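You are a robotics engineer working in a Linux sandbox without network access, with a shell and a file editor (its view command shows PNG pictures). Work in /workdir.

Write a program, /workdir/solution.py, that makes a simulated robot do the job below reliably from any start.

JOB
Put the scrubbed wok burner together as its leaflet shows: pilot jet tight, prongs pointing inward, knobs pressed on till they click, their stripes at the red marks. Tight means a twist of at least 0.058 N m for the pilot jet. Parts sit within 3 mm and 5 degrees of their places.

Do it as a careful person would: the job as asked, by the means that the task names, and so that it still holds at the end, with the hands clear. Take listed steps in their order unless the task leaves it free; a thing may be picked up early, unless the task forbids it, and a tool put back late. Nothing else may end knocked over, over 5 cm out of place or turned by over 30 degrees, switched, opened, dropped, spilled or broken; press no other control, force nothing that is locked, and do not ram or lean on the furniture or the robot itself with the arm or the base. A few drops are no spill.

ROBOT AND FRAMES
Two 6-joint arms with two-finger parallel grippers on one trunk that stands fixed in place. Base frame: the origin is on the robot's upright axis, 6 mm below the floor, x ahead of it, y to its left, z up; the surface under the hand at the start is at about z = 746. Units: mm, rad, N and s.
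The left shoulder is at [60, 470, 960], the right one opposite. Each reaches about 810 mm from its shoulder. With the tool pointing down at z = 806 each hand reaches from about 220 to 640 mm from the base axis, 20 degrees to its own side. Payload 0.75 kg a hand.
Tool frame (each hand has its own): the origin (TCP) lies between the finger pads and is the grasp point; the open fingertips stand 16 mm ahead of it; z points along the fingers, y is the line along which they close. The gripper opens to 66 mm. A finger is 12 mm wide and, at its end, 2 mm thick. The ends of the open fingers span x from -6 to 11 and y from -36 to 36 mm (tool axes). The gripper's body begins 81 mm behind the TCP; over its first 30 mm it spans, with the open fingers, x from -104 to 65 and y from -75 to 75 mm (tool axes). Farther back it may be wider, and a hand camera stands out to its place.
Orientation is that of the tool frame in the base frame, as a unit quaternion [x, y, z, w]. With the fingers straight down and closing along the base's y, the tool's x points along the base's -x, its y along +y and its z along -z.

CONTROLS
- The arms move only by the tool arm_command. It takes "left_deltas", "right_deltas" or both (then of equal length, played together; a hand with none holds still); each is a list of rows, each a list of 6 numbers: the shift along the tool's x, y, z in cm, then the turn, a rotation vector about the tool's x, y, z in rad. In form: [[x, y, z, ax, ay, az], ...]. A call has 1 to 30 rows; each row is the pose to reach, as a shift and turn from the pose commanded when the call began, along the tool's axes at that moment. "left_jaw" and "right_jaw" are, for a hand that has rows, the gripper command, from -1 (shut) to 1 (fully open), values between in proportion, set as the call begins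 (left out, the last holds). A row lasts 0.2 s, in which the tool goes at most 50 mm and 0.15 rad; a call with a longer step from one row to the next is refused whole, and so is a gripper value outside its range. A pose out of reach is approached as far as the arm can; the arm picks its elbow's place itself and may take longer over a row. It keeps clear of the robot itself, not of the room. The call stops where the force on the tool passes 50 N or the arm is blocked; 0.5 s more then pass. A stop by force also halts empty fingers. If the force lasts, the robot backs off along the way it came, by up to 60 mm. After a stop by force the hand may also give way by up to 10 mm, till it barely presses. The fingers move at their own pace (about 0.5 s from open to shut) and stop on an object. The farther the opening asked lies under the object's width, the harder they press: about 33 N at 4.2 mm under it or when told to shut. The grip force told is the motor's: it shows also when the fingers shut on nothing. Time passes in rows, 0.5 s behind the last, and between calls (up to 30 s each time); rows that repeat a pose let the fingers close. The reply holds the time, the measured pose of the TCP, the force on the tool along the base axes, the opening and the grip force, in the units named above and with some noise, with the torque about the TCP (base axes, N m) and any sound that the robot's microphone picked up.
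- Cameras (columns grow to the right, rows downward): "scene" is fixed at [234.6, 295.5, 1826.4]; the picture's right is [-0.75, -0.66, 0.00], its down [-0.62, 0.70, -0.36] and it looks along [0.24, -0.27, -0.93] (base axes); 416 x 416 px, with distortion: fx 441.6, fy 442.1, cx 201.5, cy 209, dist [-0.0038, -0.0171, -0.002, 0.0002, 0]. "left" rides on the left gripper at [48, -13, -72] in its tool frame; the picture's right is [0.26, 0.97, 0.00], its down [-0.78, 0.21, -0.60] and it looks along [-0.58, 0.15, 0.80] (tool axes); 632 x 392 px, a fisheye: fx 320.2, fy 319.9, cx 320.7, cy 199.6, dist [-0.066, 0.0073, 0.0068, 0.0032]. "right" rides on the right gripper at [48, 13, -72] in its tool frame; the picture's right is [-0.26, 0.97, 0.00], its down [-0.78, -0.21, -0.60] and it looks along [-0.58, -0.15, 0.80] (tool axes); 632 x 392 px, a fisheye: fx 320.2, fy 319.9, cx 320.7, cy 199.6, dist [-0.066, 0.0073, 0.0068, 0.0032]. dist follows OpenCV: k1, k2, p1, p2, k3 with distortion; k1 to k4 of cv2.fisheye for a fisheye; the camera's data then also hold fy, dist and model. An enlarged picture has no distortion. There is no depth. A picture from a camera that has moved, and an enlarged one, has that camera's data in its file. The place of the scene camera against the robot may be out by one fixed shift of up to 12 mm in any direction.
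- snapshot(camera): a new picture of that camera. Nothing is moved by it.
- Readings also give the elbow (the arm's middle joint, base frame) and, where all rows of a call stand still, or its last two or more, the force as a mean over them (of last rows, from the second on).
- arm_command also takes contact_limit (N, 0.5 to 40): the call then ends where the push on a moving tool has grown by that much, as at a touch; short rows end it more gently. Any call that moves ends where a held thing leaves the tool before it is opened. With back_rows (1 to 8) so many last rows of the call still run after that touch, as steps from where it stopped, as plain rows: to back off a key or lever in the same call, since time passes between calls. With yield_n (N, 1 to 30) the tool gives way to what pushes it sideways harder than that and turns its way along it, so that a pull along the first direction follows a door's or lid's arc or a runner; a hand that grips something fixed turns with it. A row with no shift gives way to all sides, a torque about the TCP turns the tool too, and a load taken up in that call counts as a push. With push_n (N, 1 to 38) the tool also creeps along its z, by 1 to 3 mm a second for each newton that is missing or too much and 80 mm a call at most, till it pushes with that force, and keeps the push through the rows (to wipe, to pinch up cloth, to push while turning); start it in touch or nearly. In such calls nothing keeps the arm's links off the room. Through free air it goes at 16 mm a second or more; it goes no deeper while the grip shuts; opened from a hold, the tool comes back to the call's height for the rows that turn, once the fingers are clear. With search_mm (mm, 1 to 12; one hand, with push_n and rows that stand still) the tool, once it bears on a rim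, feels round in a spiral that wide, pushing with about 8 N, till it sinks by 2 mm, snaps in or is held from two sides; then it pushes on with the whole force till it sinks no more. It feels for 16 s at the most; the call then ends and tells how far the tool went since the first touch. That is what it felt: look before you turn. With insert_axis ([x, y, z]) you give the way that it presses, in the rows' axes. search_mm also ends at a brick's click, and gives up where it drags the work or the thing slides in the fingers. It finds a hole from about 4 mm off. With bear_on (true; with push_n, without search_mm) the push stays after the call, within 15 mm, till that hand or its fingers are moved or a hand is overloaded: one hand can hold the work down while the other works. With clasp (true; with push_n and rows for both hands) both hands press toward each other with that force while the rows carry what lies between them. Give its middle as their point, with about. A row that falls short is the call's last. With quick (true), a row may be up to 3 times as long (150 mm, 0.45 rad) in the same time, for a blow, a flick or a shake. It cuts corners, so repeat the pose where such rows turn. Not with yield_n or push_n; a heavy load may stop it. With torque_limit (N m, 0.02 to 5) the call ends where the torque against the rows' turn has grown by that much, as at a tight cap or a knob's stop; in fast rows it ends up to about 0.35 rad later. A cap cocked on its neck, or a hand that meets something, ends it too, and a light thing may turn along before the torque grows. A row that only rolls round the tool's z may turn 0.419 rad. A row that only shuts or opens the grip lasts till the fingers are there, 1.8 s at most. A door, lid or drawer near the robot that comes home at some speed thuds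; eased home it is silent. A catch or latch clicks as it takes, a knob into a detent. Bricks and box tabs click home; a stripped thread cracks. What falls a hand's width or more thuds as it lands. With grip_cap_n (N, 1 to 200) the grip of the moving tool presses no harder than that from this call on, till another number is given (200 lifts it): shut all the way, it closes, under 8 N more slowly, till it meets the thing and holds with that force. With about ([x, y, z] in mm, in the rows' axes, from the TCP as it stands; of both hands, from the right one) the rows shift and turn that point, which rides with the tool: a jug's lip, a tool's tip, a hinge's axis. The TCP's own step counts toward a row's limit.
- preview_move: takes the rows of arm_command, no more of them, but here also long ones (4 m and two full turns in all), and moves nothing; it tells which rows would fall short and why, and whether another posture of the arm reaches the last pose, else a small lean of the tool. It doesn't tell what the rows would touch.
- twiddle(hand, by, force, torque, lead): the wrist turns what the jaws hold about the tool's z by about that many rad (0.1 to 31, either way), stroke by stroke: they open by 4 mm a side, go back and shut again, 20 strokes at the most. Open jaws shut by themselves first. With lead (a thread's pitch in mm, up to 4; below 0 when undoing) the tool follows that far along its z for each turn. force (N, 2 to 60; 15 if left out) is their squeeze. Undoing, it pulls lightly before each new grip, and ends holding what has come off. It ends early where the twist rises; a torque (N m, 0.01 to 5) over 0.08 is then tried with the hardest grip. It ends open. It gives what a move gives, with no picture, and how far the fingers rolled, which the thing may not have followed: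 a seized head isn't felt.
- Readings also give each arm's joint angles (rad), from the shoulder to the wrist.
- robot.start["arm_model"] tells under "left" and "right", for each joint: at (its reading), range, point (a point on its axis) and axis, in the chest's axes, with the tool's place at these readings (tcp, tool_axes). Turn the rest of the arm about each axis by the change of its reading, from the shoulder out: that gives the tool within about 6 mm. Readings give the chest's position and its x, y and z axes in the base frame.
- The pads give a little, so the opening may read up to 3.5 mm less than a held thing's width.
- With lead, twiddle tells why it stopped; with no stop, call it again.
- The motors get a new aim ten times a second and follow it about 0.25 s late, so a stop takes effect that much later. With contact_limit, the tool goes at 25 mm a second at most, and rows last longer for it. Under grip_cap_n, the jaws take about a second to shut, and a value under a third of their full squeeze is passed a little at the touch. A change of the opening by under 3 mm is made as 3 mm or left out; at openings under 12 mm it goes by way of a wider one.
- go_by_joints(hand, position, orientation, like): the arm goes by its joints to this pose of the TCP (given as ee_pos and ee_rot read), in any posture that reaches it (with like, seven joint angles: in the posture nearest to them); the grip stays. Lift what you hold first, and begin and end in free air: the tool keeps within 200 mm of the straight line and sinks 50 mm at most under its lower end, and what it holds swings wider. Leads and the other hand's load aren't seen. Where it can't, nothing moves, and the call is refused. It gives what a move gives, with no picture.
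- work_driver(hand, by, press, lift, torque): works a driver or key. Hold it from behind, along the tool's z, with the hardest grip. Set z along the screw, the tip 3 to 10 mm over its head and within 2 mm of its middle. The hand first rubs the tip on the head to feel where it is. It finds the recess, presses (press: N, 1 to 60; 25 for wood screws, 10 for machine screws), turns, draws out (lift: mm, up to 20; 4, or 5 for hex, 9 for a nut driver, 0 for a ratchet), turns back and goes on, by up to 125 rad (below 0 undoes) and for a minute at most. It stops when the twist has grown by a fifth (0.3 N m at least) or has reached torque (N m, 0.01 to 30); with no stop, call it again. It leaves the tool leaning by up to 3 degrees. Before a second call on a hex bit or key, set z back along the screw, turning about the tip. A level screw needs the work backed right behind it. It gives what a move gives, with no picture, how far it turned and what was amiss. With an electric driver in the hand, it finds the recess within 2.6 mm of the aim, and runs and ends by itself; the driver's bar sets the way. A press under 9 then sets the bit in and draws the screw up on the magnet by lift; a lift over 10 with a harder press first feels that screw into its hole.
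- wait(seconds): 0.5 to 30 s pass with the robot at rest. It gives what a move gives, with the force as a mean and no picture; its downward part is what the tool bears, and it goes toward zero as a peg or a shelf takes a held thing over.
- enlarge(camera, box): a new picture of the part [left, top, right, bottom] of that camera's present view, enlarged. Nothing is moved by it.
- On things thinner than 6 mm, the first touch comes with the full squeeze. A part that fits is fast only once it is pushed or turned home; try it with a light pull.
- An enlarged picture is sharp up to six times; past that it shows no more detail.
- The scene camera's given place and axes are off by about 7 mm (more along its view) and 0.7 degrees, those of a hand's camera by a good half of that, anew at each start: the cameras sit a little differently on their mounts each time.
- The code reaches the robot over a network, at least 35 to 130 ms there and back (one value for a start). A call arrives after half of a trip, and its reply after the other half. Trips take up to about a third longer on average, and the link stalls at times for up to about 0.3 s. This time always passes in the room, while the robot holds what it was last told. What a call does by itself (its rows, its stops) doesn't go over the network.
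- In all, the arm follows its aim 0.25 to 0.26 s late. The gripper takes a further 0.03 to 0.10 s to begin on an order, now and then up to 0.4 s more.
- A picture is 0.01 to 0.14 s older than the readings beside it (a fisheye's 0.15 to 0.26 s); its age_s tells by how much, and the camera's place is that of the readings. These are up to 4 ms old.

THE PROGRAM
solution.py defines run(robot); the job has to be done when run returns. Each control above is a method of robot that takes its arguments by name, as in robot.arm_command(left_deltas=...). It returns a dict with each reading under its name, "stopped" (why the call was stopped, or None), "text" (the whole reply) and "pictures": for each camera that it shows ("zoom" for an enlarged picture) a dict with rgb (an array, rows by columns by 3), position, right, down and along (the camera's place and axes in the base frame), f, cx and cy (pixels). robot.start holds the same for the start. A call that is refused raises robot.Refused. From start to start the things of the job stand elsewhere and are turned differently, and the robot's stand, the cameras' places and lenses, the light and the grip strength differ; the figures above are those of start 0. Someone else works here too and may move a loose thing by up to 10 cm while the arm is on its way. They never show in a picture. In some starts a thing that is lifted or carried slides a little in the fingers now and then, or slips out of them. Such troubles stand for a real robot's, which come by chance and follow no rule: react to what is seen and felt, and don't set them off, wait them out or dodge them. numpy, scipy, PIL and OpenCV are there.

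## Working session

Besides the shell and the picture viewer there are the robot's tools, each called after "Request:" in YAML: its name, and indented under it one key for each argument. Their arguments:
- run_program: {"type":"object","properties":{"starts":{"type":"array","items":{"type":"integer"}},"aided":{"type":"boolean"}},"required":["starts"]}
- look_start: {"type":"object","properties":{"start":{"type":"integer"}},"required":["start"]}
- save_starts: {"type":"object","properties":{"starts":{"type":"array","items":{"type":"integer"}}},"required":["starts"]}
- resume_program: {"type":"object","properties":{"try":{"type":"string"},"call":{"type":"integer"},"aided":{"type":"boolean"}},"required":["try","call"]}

Start 0 reads:
time: 0.0
left_ee_pos: [325.3, 136.8, 1029.3]
left_ee_rot: [0.002, 1.0, 0.006, -0.006]
left_wrist_force: [-0.7, -0.1, 0.1]
left_ft_torque: [0.05, -0.02, 0.01]
left_opening: 66.0
left_grasp_force: 0.0
left_joint angles: [0.897, 0.241, 0.0, 1.356, 0.002, 1.562, 0.894]
left_elbow: [141.1, 369.1, 1237.0]
right_ee_pos: [331.4, -119.4, 987.6]
right_ee_rot: [-0.003, 1.0, -0.007, -0.005]
right_wrist_force: [0.2, 0.4, -0.4]
right_ft_torque: [0.0, 0.01, 0.01]
right_opening: 66.0
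right_grasp_force: 0.0
right_joint angles: [0.913, 0.316, 0.0, 1.388, 0.0, 1.457, 0.906]
right_elbow: [152.2, -352.0, 1227.1]
chest position: [0.1, 0.1, 960.1]
chest axes: [[1.0, 0.0, 0.0], [0.0, 1.0, 0.0], [0.0, 0.0, 1.0]]
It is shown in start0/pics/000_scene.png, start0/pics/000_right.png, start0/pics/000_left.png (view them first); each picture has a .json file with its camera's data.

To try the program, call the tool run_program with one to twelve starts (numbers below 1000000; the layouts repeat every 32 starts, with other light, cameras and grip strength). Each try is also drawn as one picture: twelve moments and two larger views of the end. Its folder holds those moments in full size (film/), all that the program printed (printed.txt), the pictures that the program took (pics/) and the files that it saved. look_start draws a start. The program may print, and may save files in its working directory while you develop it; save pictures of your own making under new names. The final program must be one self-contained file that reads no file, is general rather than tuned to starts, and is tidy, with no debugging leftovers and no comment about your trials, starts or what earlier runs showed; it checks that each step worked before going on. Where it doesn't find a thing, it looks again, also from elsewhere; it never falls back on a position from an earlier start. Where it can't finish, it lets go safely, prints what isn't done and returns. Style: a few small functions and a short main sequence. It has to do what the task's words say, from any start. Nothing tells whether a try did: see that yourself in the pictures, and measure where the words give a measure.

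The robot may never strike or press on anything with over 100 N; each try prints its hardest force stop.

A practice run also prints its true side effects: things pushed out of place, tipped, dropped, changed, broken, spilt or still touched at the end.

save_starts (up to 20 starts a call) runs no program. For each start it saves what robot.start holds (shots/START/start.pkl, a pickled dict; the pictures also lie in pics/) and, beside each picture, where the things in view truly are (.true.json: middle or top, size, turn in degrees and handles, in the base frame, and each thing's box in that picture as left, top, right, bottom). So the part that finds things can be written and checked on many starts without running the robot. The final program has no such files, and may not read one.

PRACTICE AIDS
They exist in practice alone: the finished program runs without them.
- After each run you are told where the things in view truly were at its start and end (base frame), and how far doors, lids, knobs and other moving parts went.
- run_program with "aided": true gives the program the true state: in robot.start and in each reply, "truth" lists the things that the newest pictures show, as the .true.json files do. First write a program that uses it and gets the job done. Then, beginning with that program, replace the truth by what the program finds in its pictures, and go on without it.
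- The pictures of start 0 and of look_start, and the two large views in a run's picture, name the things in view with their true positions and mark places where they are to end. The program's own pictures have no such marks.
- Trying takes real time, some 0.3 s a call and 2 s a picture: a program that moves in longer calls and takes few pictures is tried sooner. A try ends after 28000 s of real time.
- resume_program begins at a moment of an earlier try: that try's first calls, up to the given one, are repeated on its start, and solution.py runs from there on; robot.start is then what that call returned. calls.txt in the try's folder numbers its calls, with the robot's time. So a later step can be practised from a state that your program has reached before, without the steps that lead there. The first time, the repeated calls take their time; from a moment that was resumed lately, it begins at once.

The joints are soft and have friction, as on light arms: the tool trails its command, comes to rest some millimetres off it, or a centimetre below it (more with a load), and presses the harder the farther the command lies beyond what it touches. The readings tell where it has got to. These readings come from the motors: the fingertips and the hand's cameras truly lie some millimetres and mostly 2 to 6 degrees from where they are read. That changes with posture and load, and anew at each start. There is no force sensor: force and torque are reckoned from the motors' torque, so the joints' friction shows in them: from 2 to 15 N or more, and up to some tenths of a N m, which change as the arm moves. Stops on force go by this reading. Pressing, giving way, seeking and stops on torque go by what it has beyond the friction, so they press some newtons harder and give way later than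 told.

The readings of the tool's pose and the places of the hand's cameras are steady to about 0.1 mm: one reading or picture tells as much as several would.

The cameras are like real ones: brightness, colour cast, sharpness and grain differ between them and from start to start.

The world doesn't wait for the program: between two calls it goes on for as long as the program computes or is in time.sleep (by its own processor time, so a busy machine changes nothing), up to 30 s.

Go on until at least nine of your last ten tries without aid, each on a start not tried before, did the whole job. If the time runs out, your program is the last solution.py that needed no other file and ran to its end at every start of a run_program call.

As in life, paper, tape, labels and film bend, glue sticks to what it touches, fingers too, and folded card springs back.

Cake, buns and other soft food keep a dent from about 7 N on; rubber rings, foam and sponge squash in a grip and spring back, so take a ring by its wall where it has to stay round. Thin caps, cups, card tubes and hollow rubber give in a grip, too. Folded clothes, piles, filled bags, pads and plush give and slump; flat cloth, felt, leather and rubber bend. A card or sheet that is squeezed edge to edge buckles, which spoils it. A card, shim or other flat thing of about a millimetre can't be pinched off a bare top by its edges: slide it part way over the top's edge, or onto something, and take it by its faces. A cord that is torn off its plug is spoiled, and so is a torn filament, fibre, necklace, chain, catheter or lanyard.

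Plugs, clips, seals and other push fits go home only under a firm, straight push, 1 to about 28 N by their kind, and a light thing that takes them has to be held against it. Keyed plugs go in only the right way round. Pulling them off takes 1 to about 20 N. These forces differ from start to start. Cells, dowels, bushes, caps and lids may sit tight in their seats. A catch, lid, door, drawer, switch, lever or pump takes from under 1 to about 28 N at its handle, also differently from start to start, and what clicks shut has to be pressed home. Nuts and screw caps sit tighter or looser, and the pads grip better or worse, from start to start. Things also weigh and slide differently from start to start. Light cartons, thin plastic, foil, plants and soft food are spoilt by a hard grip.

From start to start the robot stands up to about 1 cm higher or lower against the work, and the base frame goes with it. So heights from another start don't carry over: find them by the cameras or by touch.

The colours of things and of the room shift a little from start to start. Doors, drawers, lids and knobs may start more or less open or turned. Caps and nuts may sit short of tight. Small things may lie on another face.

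```bash
cd /workdir; ls -laR . | head -50; for f in start0/pics/*.json; do echo $f; cat $f; echo; done; nproc; free -g; python3 -c "import cv2, scipy, numpy; print(cv2.__version__, scipy.__version__, numpy.__version__)"
```

```text
.:
total 16
drwxr-xr-x  4 agent agent 4096 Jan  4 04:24 .
drwxr-xr-x 22 root  root  4096 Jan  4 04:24 ..
drwxr-xr-x  2 agent agent 4096 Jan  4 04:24 pics
drwxr-xr-x  3 agent agent 4096 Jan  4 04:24 start0

./pics:
total 8
drwxr-xr-x 2 agent agent 4096 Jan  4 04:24 .
drwxr-xr-x 4 agent agent 4096 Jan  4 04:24 ..

./start0:
total 12
drwxr-xr-x 3 agent agent 4096 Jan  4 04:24 .
drwxr-xr-x 4 agent agent 4096 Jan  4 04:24 ..
drwxr-xr-x 2 agent agent 4096 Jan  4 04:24 pics

./start0/pics:
total 1072
drwxr-xr-x 2 agent agent   4096 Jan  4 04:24 .
drwxr-xr-x 3 agent agent   4096 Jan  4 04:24 ..
-rw-r--r-- 1 agent agent    270 Jan  1  1970 000_left.json
-rw-r--r-- 1 agent agent 389531 Jan  1  1970 000_left.png
-rw-r--r-- 1 agent agent    272 Jan  1  1970 000_right.json
-rw-r--r-- 1 agent agent 369692 Jan  1  1970 000_right.png
-rw-r--r-- 1 agent agent    275 Jan  1  1970 000_scene.json
-rw-r--r-- 1 agent agent 310349 Jan  1  1970 000_scene.png
start0/pics/000_left.json
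{"position": [277.9, 122.4, 1101.8], "right": [-0.2537, 0.9672, 0.0137], "down": [0.7828, 0.1969, 0.5903], "along": [0.5683, 0.1604, -0.807], "f": 320.2, "cx": 320.7, "cy": 199.6, "fy": 319.9, "dist": [-0.066, 0.0073, 0.0068, 0.0032], "model": "fisheye", "age_s": 0.203}
start0/pics/000_right.json
{"position": [283.8, -106.7, 1061.1], "right": [0.2505, 0.968, -0.0174], "down": [0.7827, -0.1919, 0.5921], "along": [0.5697, -0.162, -0.8057], "f": 320.2, "cx": 320.7, "cy": 199.6, "fy": 319.9, "dist": [-0.066, 0.0073, 0.0068, 0.0032], "model": "fisheye", "age_s": 0.202}
start0/pics/000_scene.json
{"position": [234.6, 295.5, 1826.4], "right": [-0.7485, -0.6631, 0.0], "down": [-0.6184, 0.698, -0.3611], "along": [0.2395, -0.2703, -0.9325], "f": 441.6, "cx": 201.5, "cy": 209.0, "fy": 442.1, "dist": [-0.0038, -0.0171, -0.002, 0.0002, 0], "model": "radial", "age_s": 0.102}
2
               total        used        free      shared  buff/cache   available
Mem:               3           0           3           0           0           3
Swap:              0           0           0
4.12.0 1.16.1 2.3.5
```

View /workdir/start0/pics/000_scene.png

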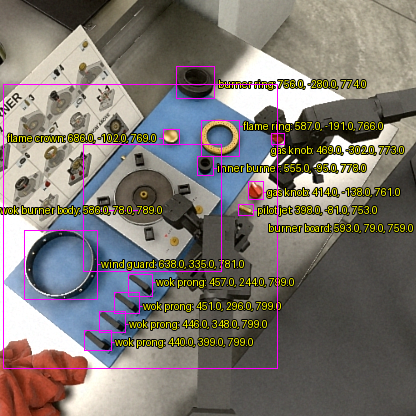

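View /workdir/start0/pics/000_right.png

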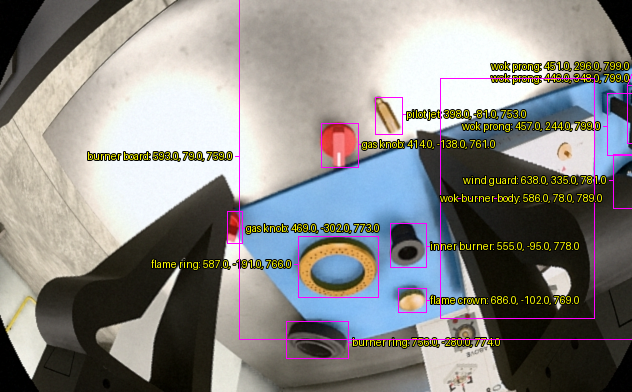

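View /workdir/start0/pics/000_left.png

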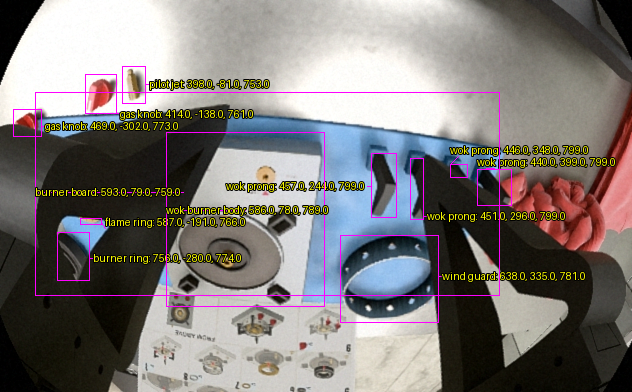

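Request:
save_starts:
  starts: [0,1,2,3,4,5,6,7,8,9,10,11,12,13,14,15]

```text
shots/0: start.pkl, pics/000_scene.true.json, pics/000_right.true.json, pics/000_left.true.json
shots/1: start.pkl, pics/000_scene.true.json, pics/000_right.true.json, pics/000_left.true.json
shots/2: start.pkl, pics/000_scene.true.json, pics/000_right.true.json, pics/000_left.true.json
shots/3: start.pkl, pics/000_scene.true.json, pics/000_right.true.json, pics/000_left.true.json
shots/4: start.pkl, pics/000_scene.true.json, pics/000_right.true.json, pics/000_left.true.json
shots/5: start.pkl, pics/000_scene.true.json, pics/000_right.true.json, pics/000_left.true.json
shots/6: start.pkl, pics/000_scene.true.json, pics/000_right.true.json, pics/000_left.true.json
shots/7: start.pkl, pics/000_scene.true.json, pics/000_right.true.json, pics/000_left.true.json
shots/8: start.pkl, pics/000_scene.true.json, pics/000_right.true.json, pics/000_left.true.json
shots/9: start.pkl, pics/000_scene.true.json, pics/000_right.true.json, pics/000_left.true.json
shots/10: start.pkl, pics/000_scene.true.json, pics/000_right.true.json, pics/000_left.true.json
shots/11: start.pkl, pics/000_scene.true.json, pics/000_right.true.json, pics/000_left.true.json
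shots/12: start.pkl, pics/000_scene.true.json, pics/000_right.true.json, pics/000_left.true.json
shots/13: start.pkl, pics/000_scene.true.json, pics/000_right.true.json, pics/000_left.true.json
shots/14: start.pkl, pics/000_scene.true.json, pics/000_right.true.json, pics/000_left.true.json
shots/15: start.pkl, pics/000_scene.true.json, pics/000_right.true.json, pics/000_left.true.json
```

Request:
look_start:
  start: 1

```text
time: 0.0
left_ee_pos: [344.3, 73.1, 1006.9]
left_ee_rot: [0.002, 1.0, 0.008, -0.004]
left_wrist_force: [-0.1, 0.1, -0.7]
left_ft_torque: [-0.03, 0.01, -0.02]
left_opening: 66.0
left_grasp_force: 0.1
left_joint angles: [0.949, 0.482, 0.0, 1.061, 0.0, 1.618, 0.944]
left_elbow: [171.9, 313.9, 1198.0]
right_ee_pos: [308.5, -172.4, 1087.0]
right_ee_rot: [-0.002, 1.0, -0.006, -0.003]
right_wrist_force: [0.3, 0.6, 0.0]
right_ft_torque: [-0.03, 0.01, -0.02]
right_opening: 66.0
right_grasp_force: 0.1
right_joint angles: [0.876, 0.112, 0.0, 1.34, -0.002, 1.703, 0.871]
right_elbow: [118.9, -399.0, 1252.1]
chest position: [0.0, -0.0, 959.9]
chest axes: [[1.0, -0.0001, 0.0], [0.0001, 1.0, 0.0], [0.0, 0.0, 1.0]]
pictures: runs/002_start1/pics/000_scene.png, runs/002_start1/pics/000_right.png, runs/002_start1/pics/000_left.png
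```

```bash
cd /workdir; cat shots/0/pics/000_scene.true.json; echo; python3 -c "
import pickle
d=pickle.load(open('shots/0/start.pkl','rb'))
for k,v in d.items():
    if k=='pictures':
        for c,p in v.items(): print(c,{a:(b if a!='rgb' else b.shape) for a,b in p.items()})
    else: print(k,repr(v))
"; ls shots/0/pics
```

```text
{"time_s": 0.0, "things": [{"name": "inner burner", "centre": [555.0, -95.0, 778.0], "size": [42.0, 42.0, 40.0], "yaw": -130.0, "tilt": 0, "foot_top_z": [758.0, 798.0], "box": [197, 156, 213, 175]}, {"name": "flame crown", "centre": [686.0, -102.0, 769.0], "size": [42.0, 42.0, 23.0], "yaw": 67.0, "tilt": 0, "foot_top_z": [758.0, 781.0], "box": [163, 129, 179, 144]}, {"name": "burner ring", "centre": [756.0, -280.0, 774.0], "size": [106.0, 106.0, 33.0], "yaw": 89.0, "tilt": 13, "foot_top_z": [744.0, 803.0], "box": [176, 66, 214, 98]}, {"name": "flame ring", "centre": [587.0, -191.0, 766.0], "size": [106.0, 106.0, 16.0], "yaw": -84.0, "tilt": 0, "foot_top_z": [758.0, 774.0], "box": [201, 120, 239, 156]}, {"name": "wind guard", "centre": [638.0, 335.0, 781.0], "size": [162.0, 162.0, 46.0], "yaw": -84.0, "tilt": 0, "foot_top_z": [758.0, 804.0], "box": [24, 230, 97, 299]}, {"name": "wok prong", "centre": [440.0, 399.0, 799.0], "size": [12.0, 55.0, 82.0], "yaw": -84.0, "tilt": 0, "foot_top_z": [758.0, 840.0], "box": [84, 330, 111, 350]}, {"name": "wok prong", "centre": [446.0, 348.0, 799.0], "size": [12.0, 55.0, 82.0], "yaw": -84.0, "tilt": 0, "foot_top_z": [758.0, 840.0], "box": [99, 311, 125, 332]}, {"name": "wok prong", "centre": [451.0, 296.0, 799.0], "size": [12.0, 55.0, 82.0], "yaw": -84.0, "tilt": 0, "foot_top_z": [758.0, 840.0], "box": [114, 292, 139, 313]}, {"name": "wok prong", "centre": [457.0, 244.0, 799.0], "size": [12.0, 55.0, 82.0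], "yaw": -84.0, "tilt": 0, "foot_top_z": [758.0, 840.0], "box": [128, 274, 152, 296]}, {"name": "pilot jet", "centre": [398.0, -81.0, 753.0], "size": [15.0, 15.0, 40.0], "yaw": -167.0, "tilt": 90, "foot_top_z": [746.0, 761.0], "box": [238, 204, 253, 215]}, {"name": "gas knob", "centre": [414.0, -138.0, 761.0], "size": [36.0, 38.0, 30.0], "yaw": -106.0, "tilt": 0, "foot_top_z": [746.0, 776.0], "box": [248, 181, 263, 199]}, {"name": "gas knob", "centre": [469.0, -302.0, 773.0], "size": [36.0, 38.0, 30.0], "yaw": 139.0, "tilt": 0, "foot_top_z": [758.0, 788.0], "box": [271, 133, 284, 144]}, {"name": "wok burner body", "centre": [586.0, 78.0, 789.0], "size": [220.0, 285.0, 63.0], "yaw": -84.0, "tilt": 0, "foot_top_z": [758.0, 821.0], "box": [83, 144, 221, 271]}, {"name": "burner board", "centre": [593.0, 79.0, 759.0], "size": [740.0, 340.0, 26.0], "yaw": -84.0, "tilt": 0, "foot_top_z": [746.0, 772.0], "box": [3, 84, 277, 368]}]}
stopped None
text 'time: 0.0\nleft_ee_pos: [325.3, 136.8, 1029.3]\nleft_ee_rot: [0.002, 1.0, 0.006, -0.006]\nleft_wrist_force: [-0.7, -0.1, 0.1]\nleft_ft_torque: [0.05, -0.02, 0.01]\nleft_opening: 66.0\nleft_grasp_force: 0.0\nleft_joint angles: [0.897, 0.241, 0.0, 1.356, 0.002, 1.562, 0.894]\nleft_elbow: [141.1, 369.1, 1237.0]\nright_ee_pos: [331.4, -119.4, 987.6]\nright_ee_rot: [-0.003, 1.0, -0.007, -0.005]\nright_wrist_force: [0.2, 0.4, -0.4]\nright_ft_torque: [0.0, 0.01, 0.01]\nright_opening: 66.0\nright_grasp_force: 0.0\nright_joint angles: [0.913, 0.316, 0.0, 1.388, 0.0, 1.457, 0.906]\nright_elbow: [152.2, -352.0, 1227.1]\nchest position: [0.1, 0.1, 960.1]\nchest axes: [[1.0, 0.0, 0.0], [0.0, 1.0, 0.0], [0.0, 0.0, 1.0]]'
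time 0.0
left_ee_pos [325.3, 136.8, 1029.3]
left_ee_rot [0.002, 1.0, 0.006, -0.006]
left_wrist_force [-0.7, -0.1, 0.1]
left_ft_torque [0.05, -0.02, 0.01]
left_opening 66.0
left_grasp_force 0.0
left_joint angles [0.897, 0.241, 0.0, 1.356, 0.002, 1.562, 0.894]
left_elbow [141.1, 369.1, 1237.0]
right_ee_pos [331.4, -119.4, 987.6]
right_ee_rot [-0.003, 1.0, -0.007, -0.005]
right_wrist_force [0.2, 0.4, -0.4]
right_ft_torque [0.0, 0.01, 0.01]
right_opening 66.0
right_grasp_force 0.0
right_joint angles [0.913, 0.316, 0.0, 1.388, 0.0, 1.457, 0.906]
right_elbow [152.2, -352.0, 1227.1]
chest position [0.1, 0.1, 960.1]
chest axes [[1.0, 0.0, 0.0], [0.0, 1.0, 0.0], [0.0, 0.0, 1.0]]
scene {'position': array([ 234.6,  295.5, 1826.4]), 'right': array([-0.7485, -0.6631,  0.    ]), 'down': array([-0.6184,  0.698 , -0.3611]), 'along': array([ 0.2395, -0.2703, -0.9325]), 'f': 441.6, 'cx': 201.5, 'cy': 209.0, 'fy': 442.1, 'dist': array([-0.0038, -0.0171, -0.002 ,  0.0002,  0.    ]), 'model': 'radial', 'age_s': 0.102, 'rgb': (416, 416, 3)}
right {'position': array([ 283.8, -106.7, 1061.1]), 'right': array([ 0.2505,  0.968 , -0.0174]), 'down': array([ 0.7827, -0.1919,  0.5921]), 'along': array([ 0.5697, -0.162 , -0.8057]), 'f': 320.2, 'cx': 320.7, 'cy': 199.6, 'fy': 319.9, 'dist': array([-0.066 ,  0.0073,  0.0068,  0.0032]), 'model': 'fisheye', 'age_s': 0.202, 'rgb': (392, 632, 3)}
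left {'position': array([ 277.9,  122.4, 1101.8]), 'right': array([-0.2537,  0.9672,  0.0137]), 'down': array([0.7828, 0.1969, 0.5903]), 'along': array([ 0.5683,  0.1604, -0.807 ]), 'f': 320.2, 'cx': 320.7, 'cy': 199.6, 'fy': 319.9, 'dist': array([-0.066 ,  0.0073,  0.0068,  0.0032]), 'model': 'fisheye', 'age_s': 0.203, 'rgb': (392, 632, 3)}
arm_model {'left': {'at': [0.89762, 0.2412, 0.0, 1.35647, 0.00227, 1.56137, 0.89413], 'range': [[-3.05433, 3.05433], [-1.81514, 1.22173], [0.0, 0.0], [0.03491, 3.10669], [-3.05433, 3.05433], [-1.8326, 2.19911], [-3.05433, 3.05433]], 'point': [[60.0, 470.0, -48.1], [60.0, 470.0, 0.0], [60.0, 470.0, 0.0], [140.7, 368.7, 277.1], [265.4, 212.4, 271.7], [327.7, 134.3, 269.0], [326.4, 135.5, 164.3]], 'axis': [[0.0, 0.0, -1.0], [0.7819, 0.6234, 0.0], [0.0, 0.0, 0.0], [0.7819, 0.6234, 0.0], [-0.6232, 0.7816, 0.0269], [0.7818, 0.6235, -0.0022], [0.0126, -0.0123, 0.9998]], 'slides': [False, False, False, False, False, False, False], 'tcp': [325.2, 136.7, 69.3], 'tool_axes': [[-0.9999, 0.0027, 0.0119], [0.0028, 0.9999, 0.0122], [-0.0118, 0.0123, -0.9999]]}, 'right': {'at': [0.91246, 0.31503, 0.0, 1.38789, -0.00017, 1.45683, 0.9067], 'range': [[-3.05433, 3.05433], [-1.81514, 1.22173], [0.0, 0.0], [0.03491, 3.10669], [-3.05433, 3.05433], [-1.8326, 2.19911], [-3.05433, 3.05433]], 'point': [[60.0, -470.0, -48.0], [60.0, -470.0, 0.0], [60.0, -470.0, 0.0], [151.5, -351.7, 266.8], [272.8, -194.8, 240.4], [333.4, -116.4, 227.2], [332.3, -118.0, 122.5]], 'axis': [[0.0, 0.0, 1.0], [-0.791, 0.6118, 0.0], [0.0, 0.0, 0.0], [-0.791, 0.6118, 0.0], [0.6064, 0.7842, -0.1318], [-0.7911, 0.6117, -0.0003], [-0.0109, -0.0146, -0.9998]], 'slides': [False, False, False, False, False, False, False], 'tcp': [331.3, -119.3, 27.5], 'tool_axes': [[-0.9999, -0.0051, 0.0102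], [-0.0052, 0.9999, -0.0145], [-0.0101, -0.0145, -0.9998]]}}
000_left.json
000_left.png
000_left.true.json
000_right.json
000_right.png
000_right.true.json
000_scene.json
000_scene.png
000_scene.true.json
```

```bash
cd /workdir; mkdir -p tmp; python3 -c "
from PIL import Image
W=Image.new('RGB',(416*4,416*4))
for i in range(16):
    W.paste(Image.open(f'shots/{i}/pics/000_scene.png'),((i%4)*416,(i//4)*416))
W.save('tmp/all.png')
"
```

```text
(no output)
```

View /workdir/tmp/all.png

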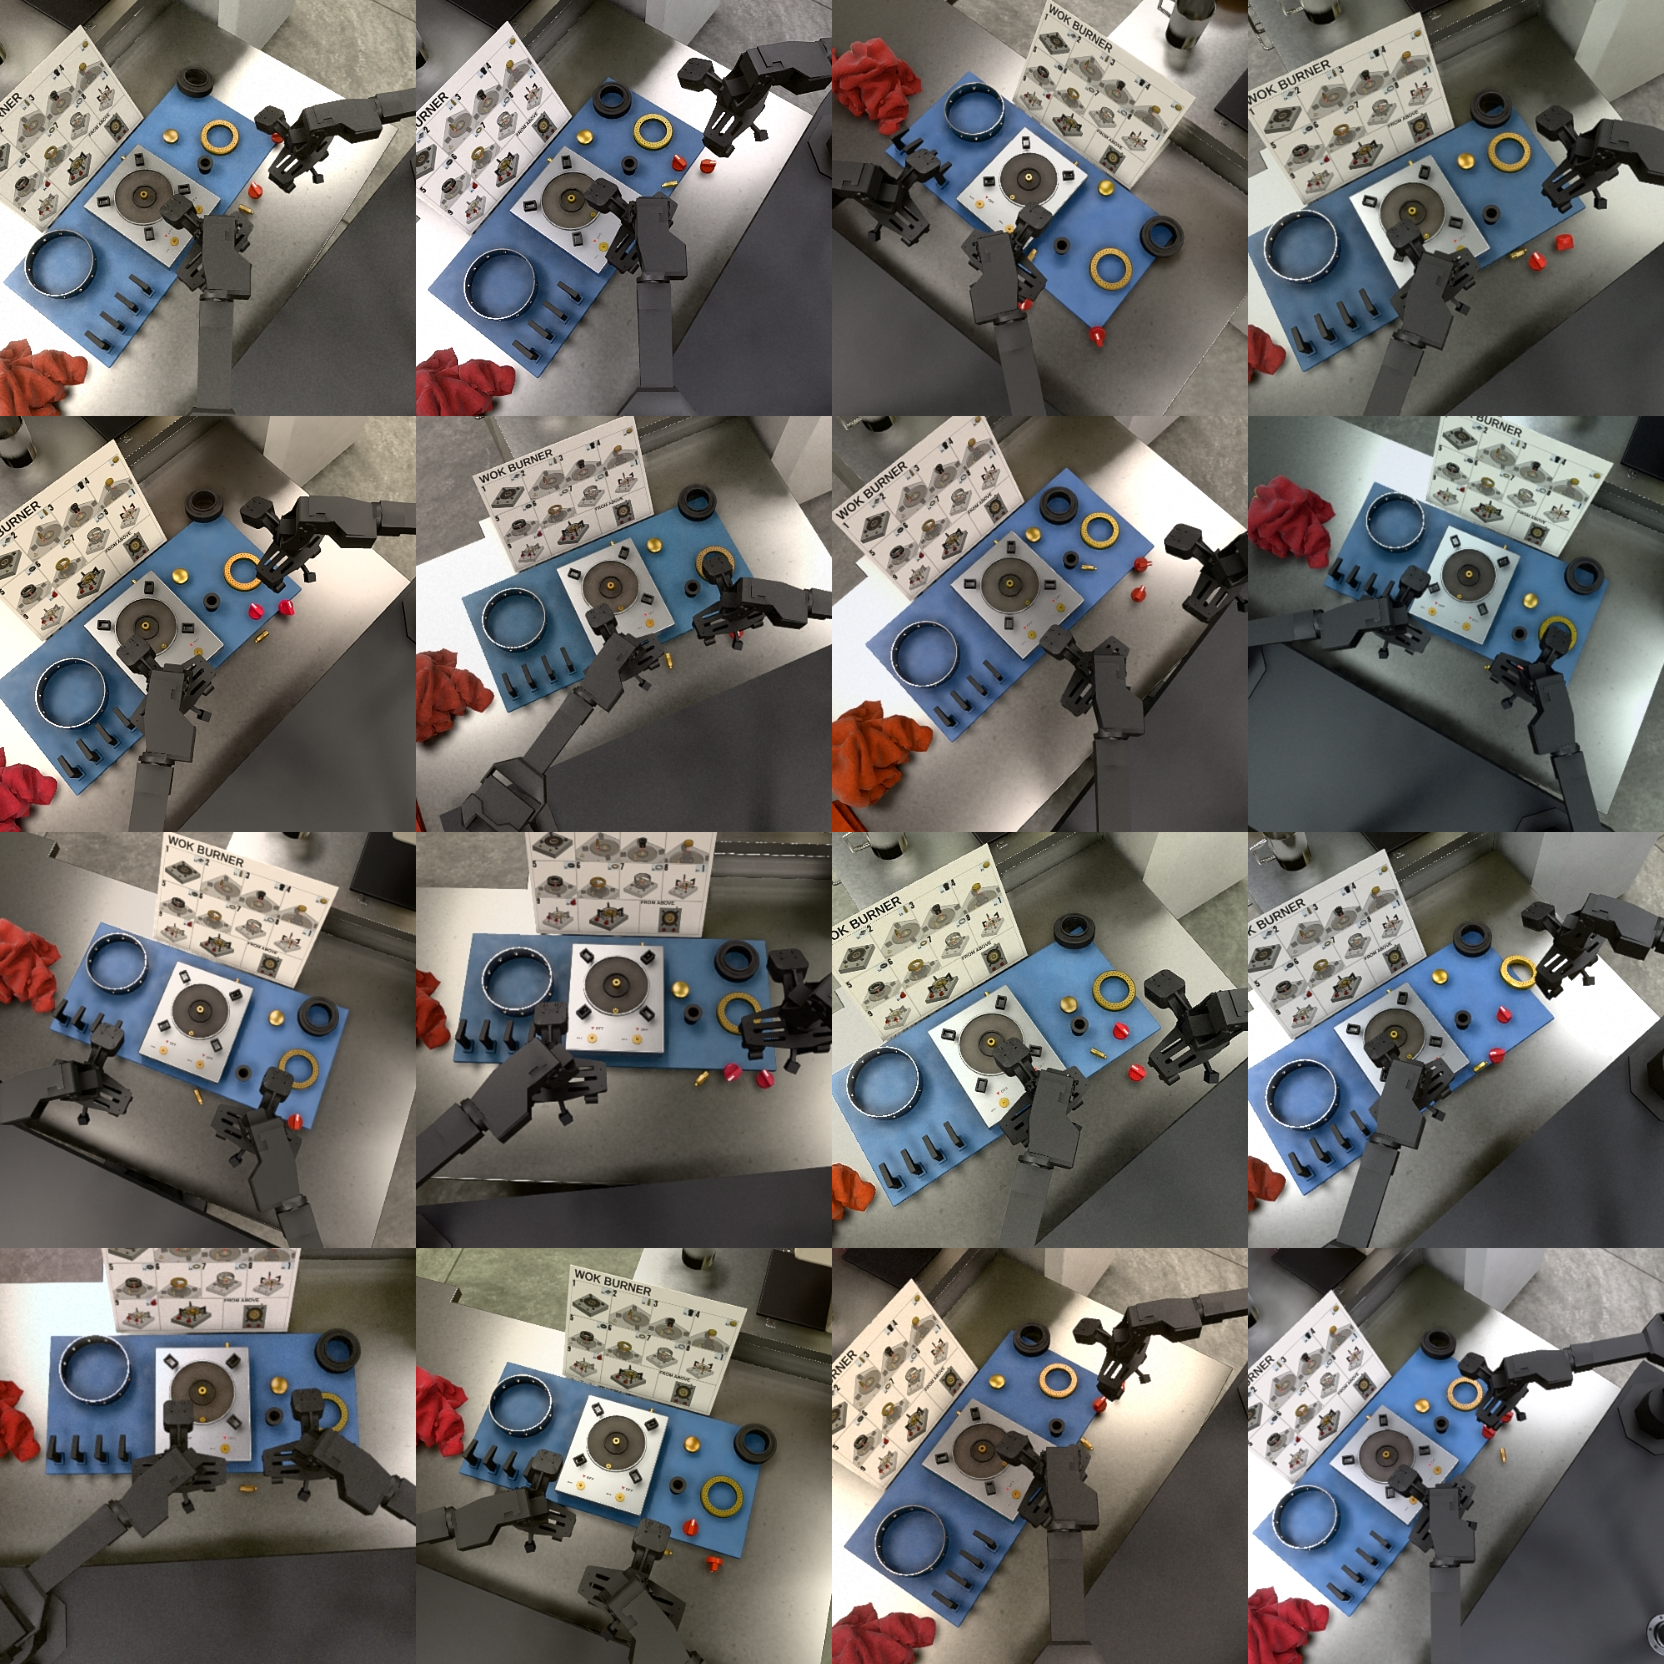

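Request:
save_starts:
  starts: [16,17,18,19,20,21,22,23,24,25,26,27,28,29,30,31]

```text
shots/16: start.pkl, pics/000_scene.true.json, pics/000_right.true.json, pics/000_left.true.json
shots/17: start.pkl, pics/000_scene.true.json, pics/000_right.true.json, pics/000_left.true.json
shots/18: start.pkl, pics/000_scene.true.json, pics/000_right.true.json, pics/000_left.true.json
shots/19: start.pkl, pics/000_scene.true.json, pics/000_right.true.json, pics/000_left.true.json
shots/20: start.pkl, pics/000_scene.true.json, pics/000_right.true.json, pics/000_left.true.json
shots/21: start.pkl, pics/000_scene.true.json, pics/000_right.true.json, pics/000_left.true.json
shots/22: start.pkl, pics/000_scene.true.json, pics/000_right.true.json, pics/000_left.true.json
shots/23: start.pkl, pics/000_scene.true.json, pics/000_right.true.json, pics/000_left.true.json
shots/24: start.pkl, pics/000_scene.true.json, pics/000_right.true.json, pics/000_left.true.json
shots/25: start.pkl, pics/000_scene.true.json, pics/000_right.true.json, pics/000_left.true.json
shots/26: start.pkl, pics/000_scene.true.json, pics/000_right.true.json, pics/000_left.true.json
shots/27: start.pkl, pics/000_scene.true.json, pics/000_right.true.json, pics/000_left.true.json
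shots/28: start.pkl, pics/000_scene.true.json, pics/000_right.true.json, pics/000_left.true.json
shots/29: start.pkl, pics/000_scene.true.json, pics/000_right.true.json, pics/000_left.true.json
shots/30: start.pkl, pics/000_scene.true.json, pics/000_right.true.json, pics/000_left.true.json
shots/31: start.pkl, pics/000_scene.true.json, pics/000_right.true.json, pics/000_left.true.json
```

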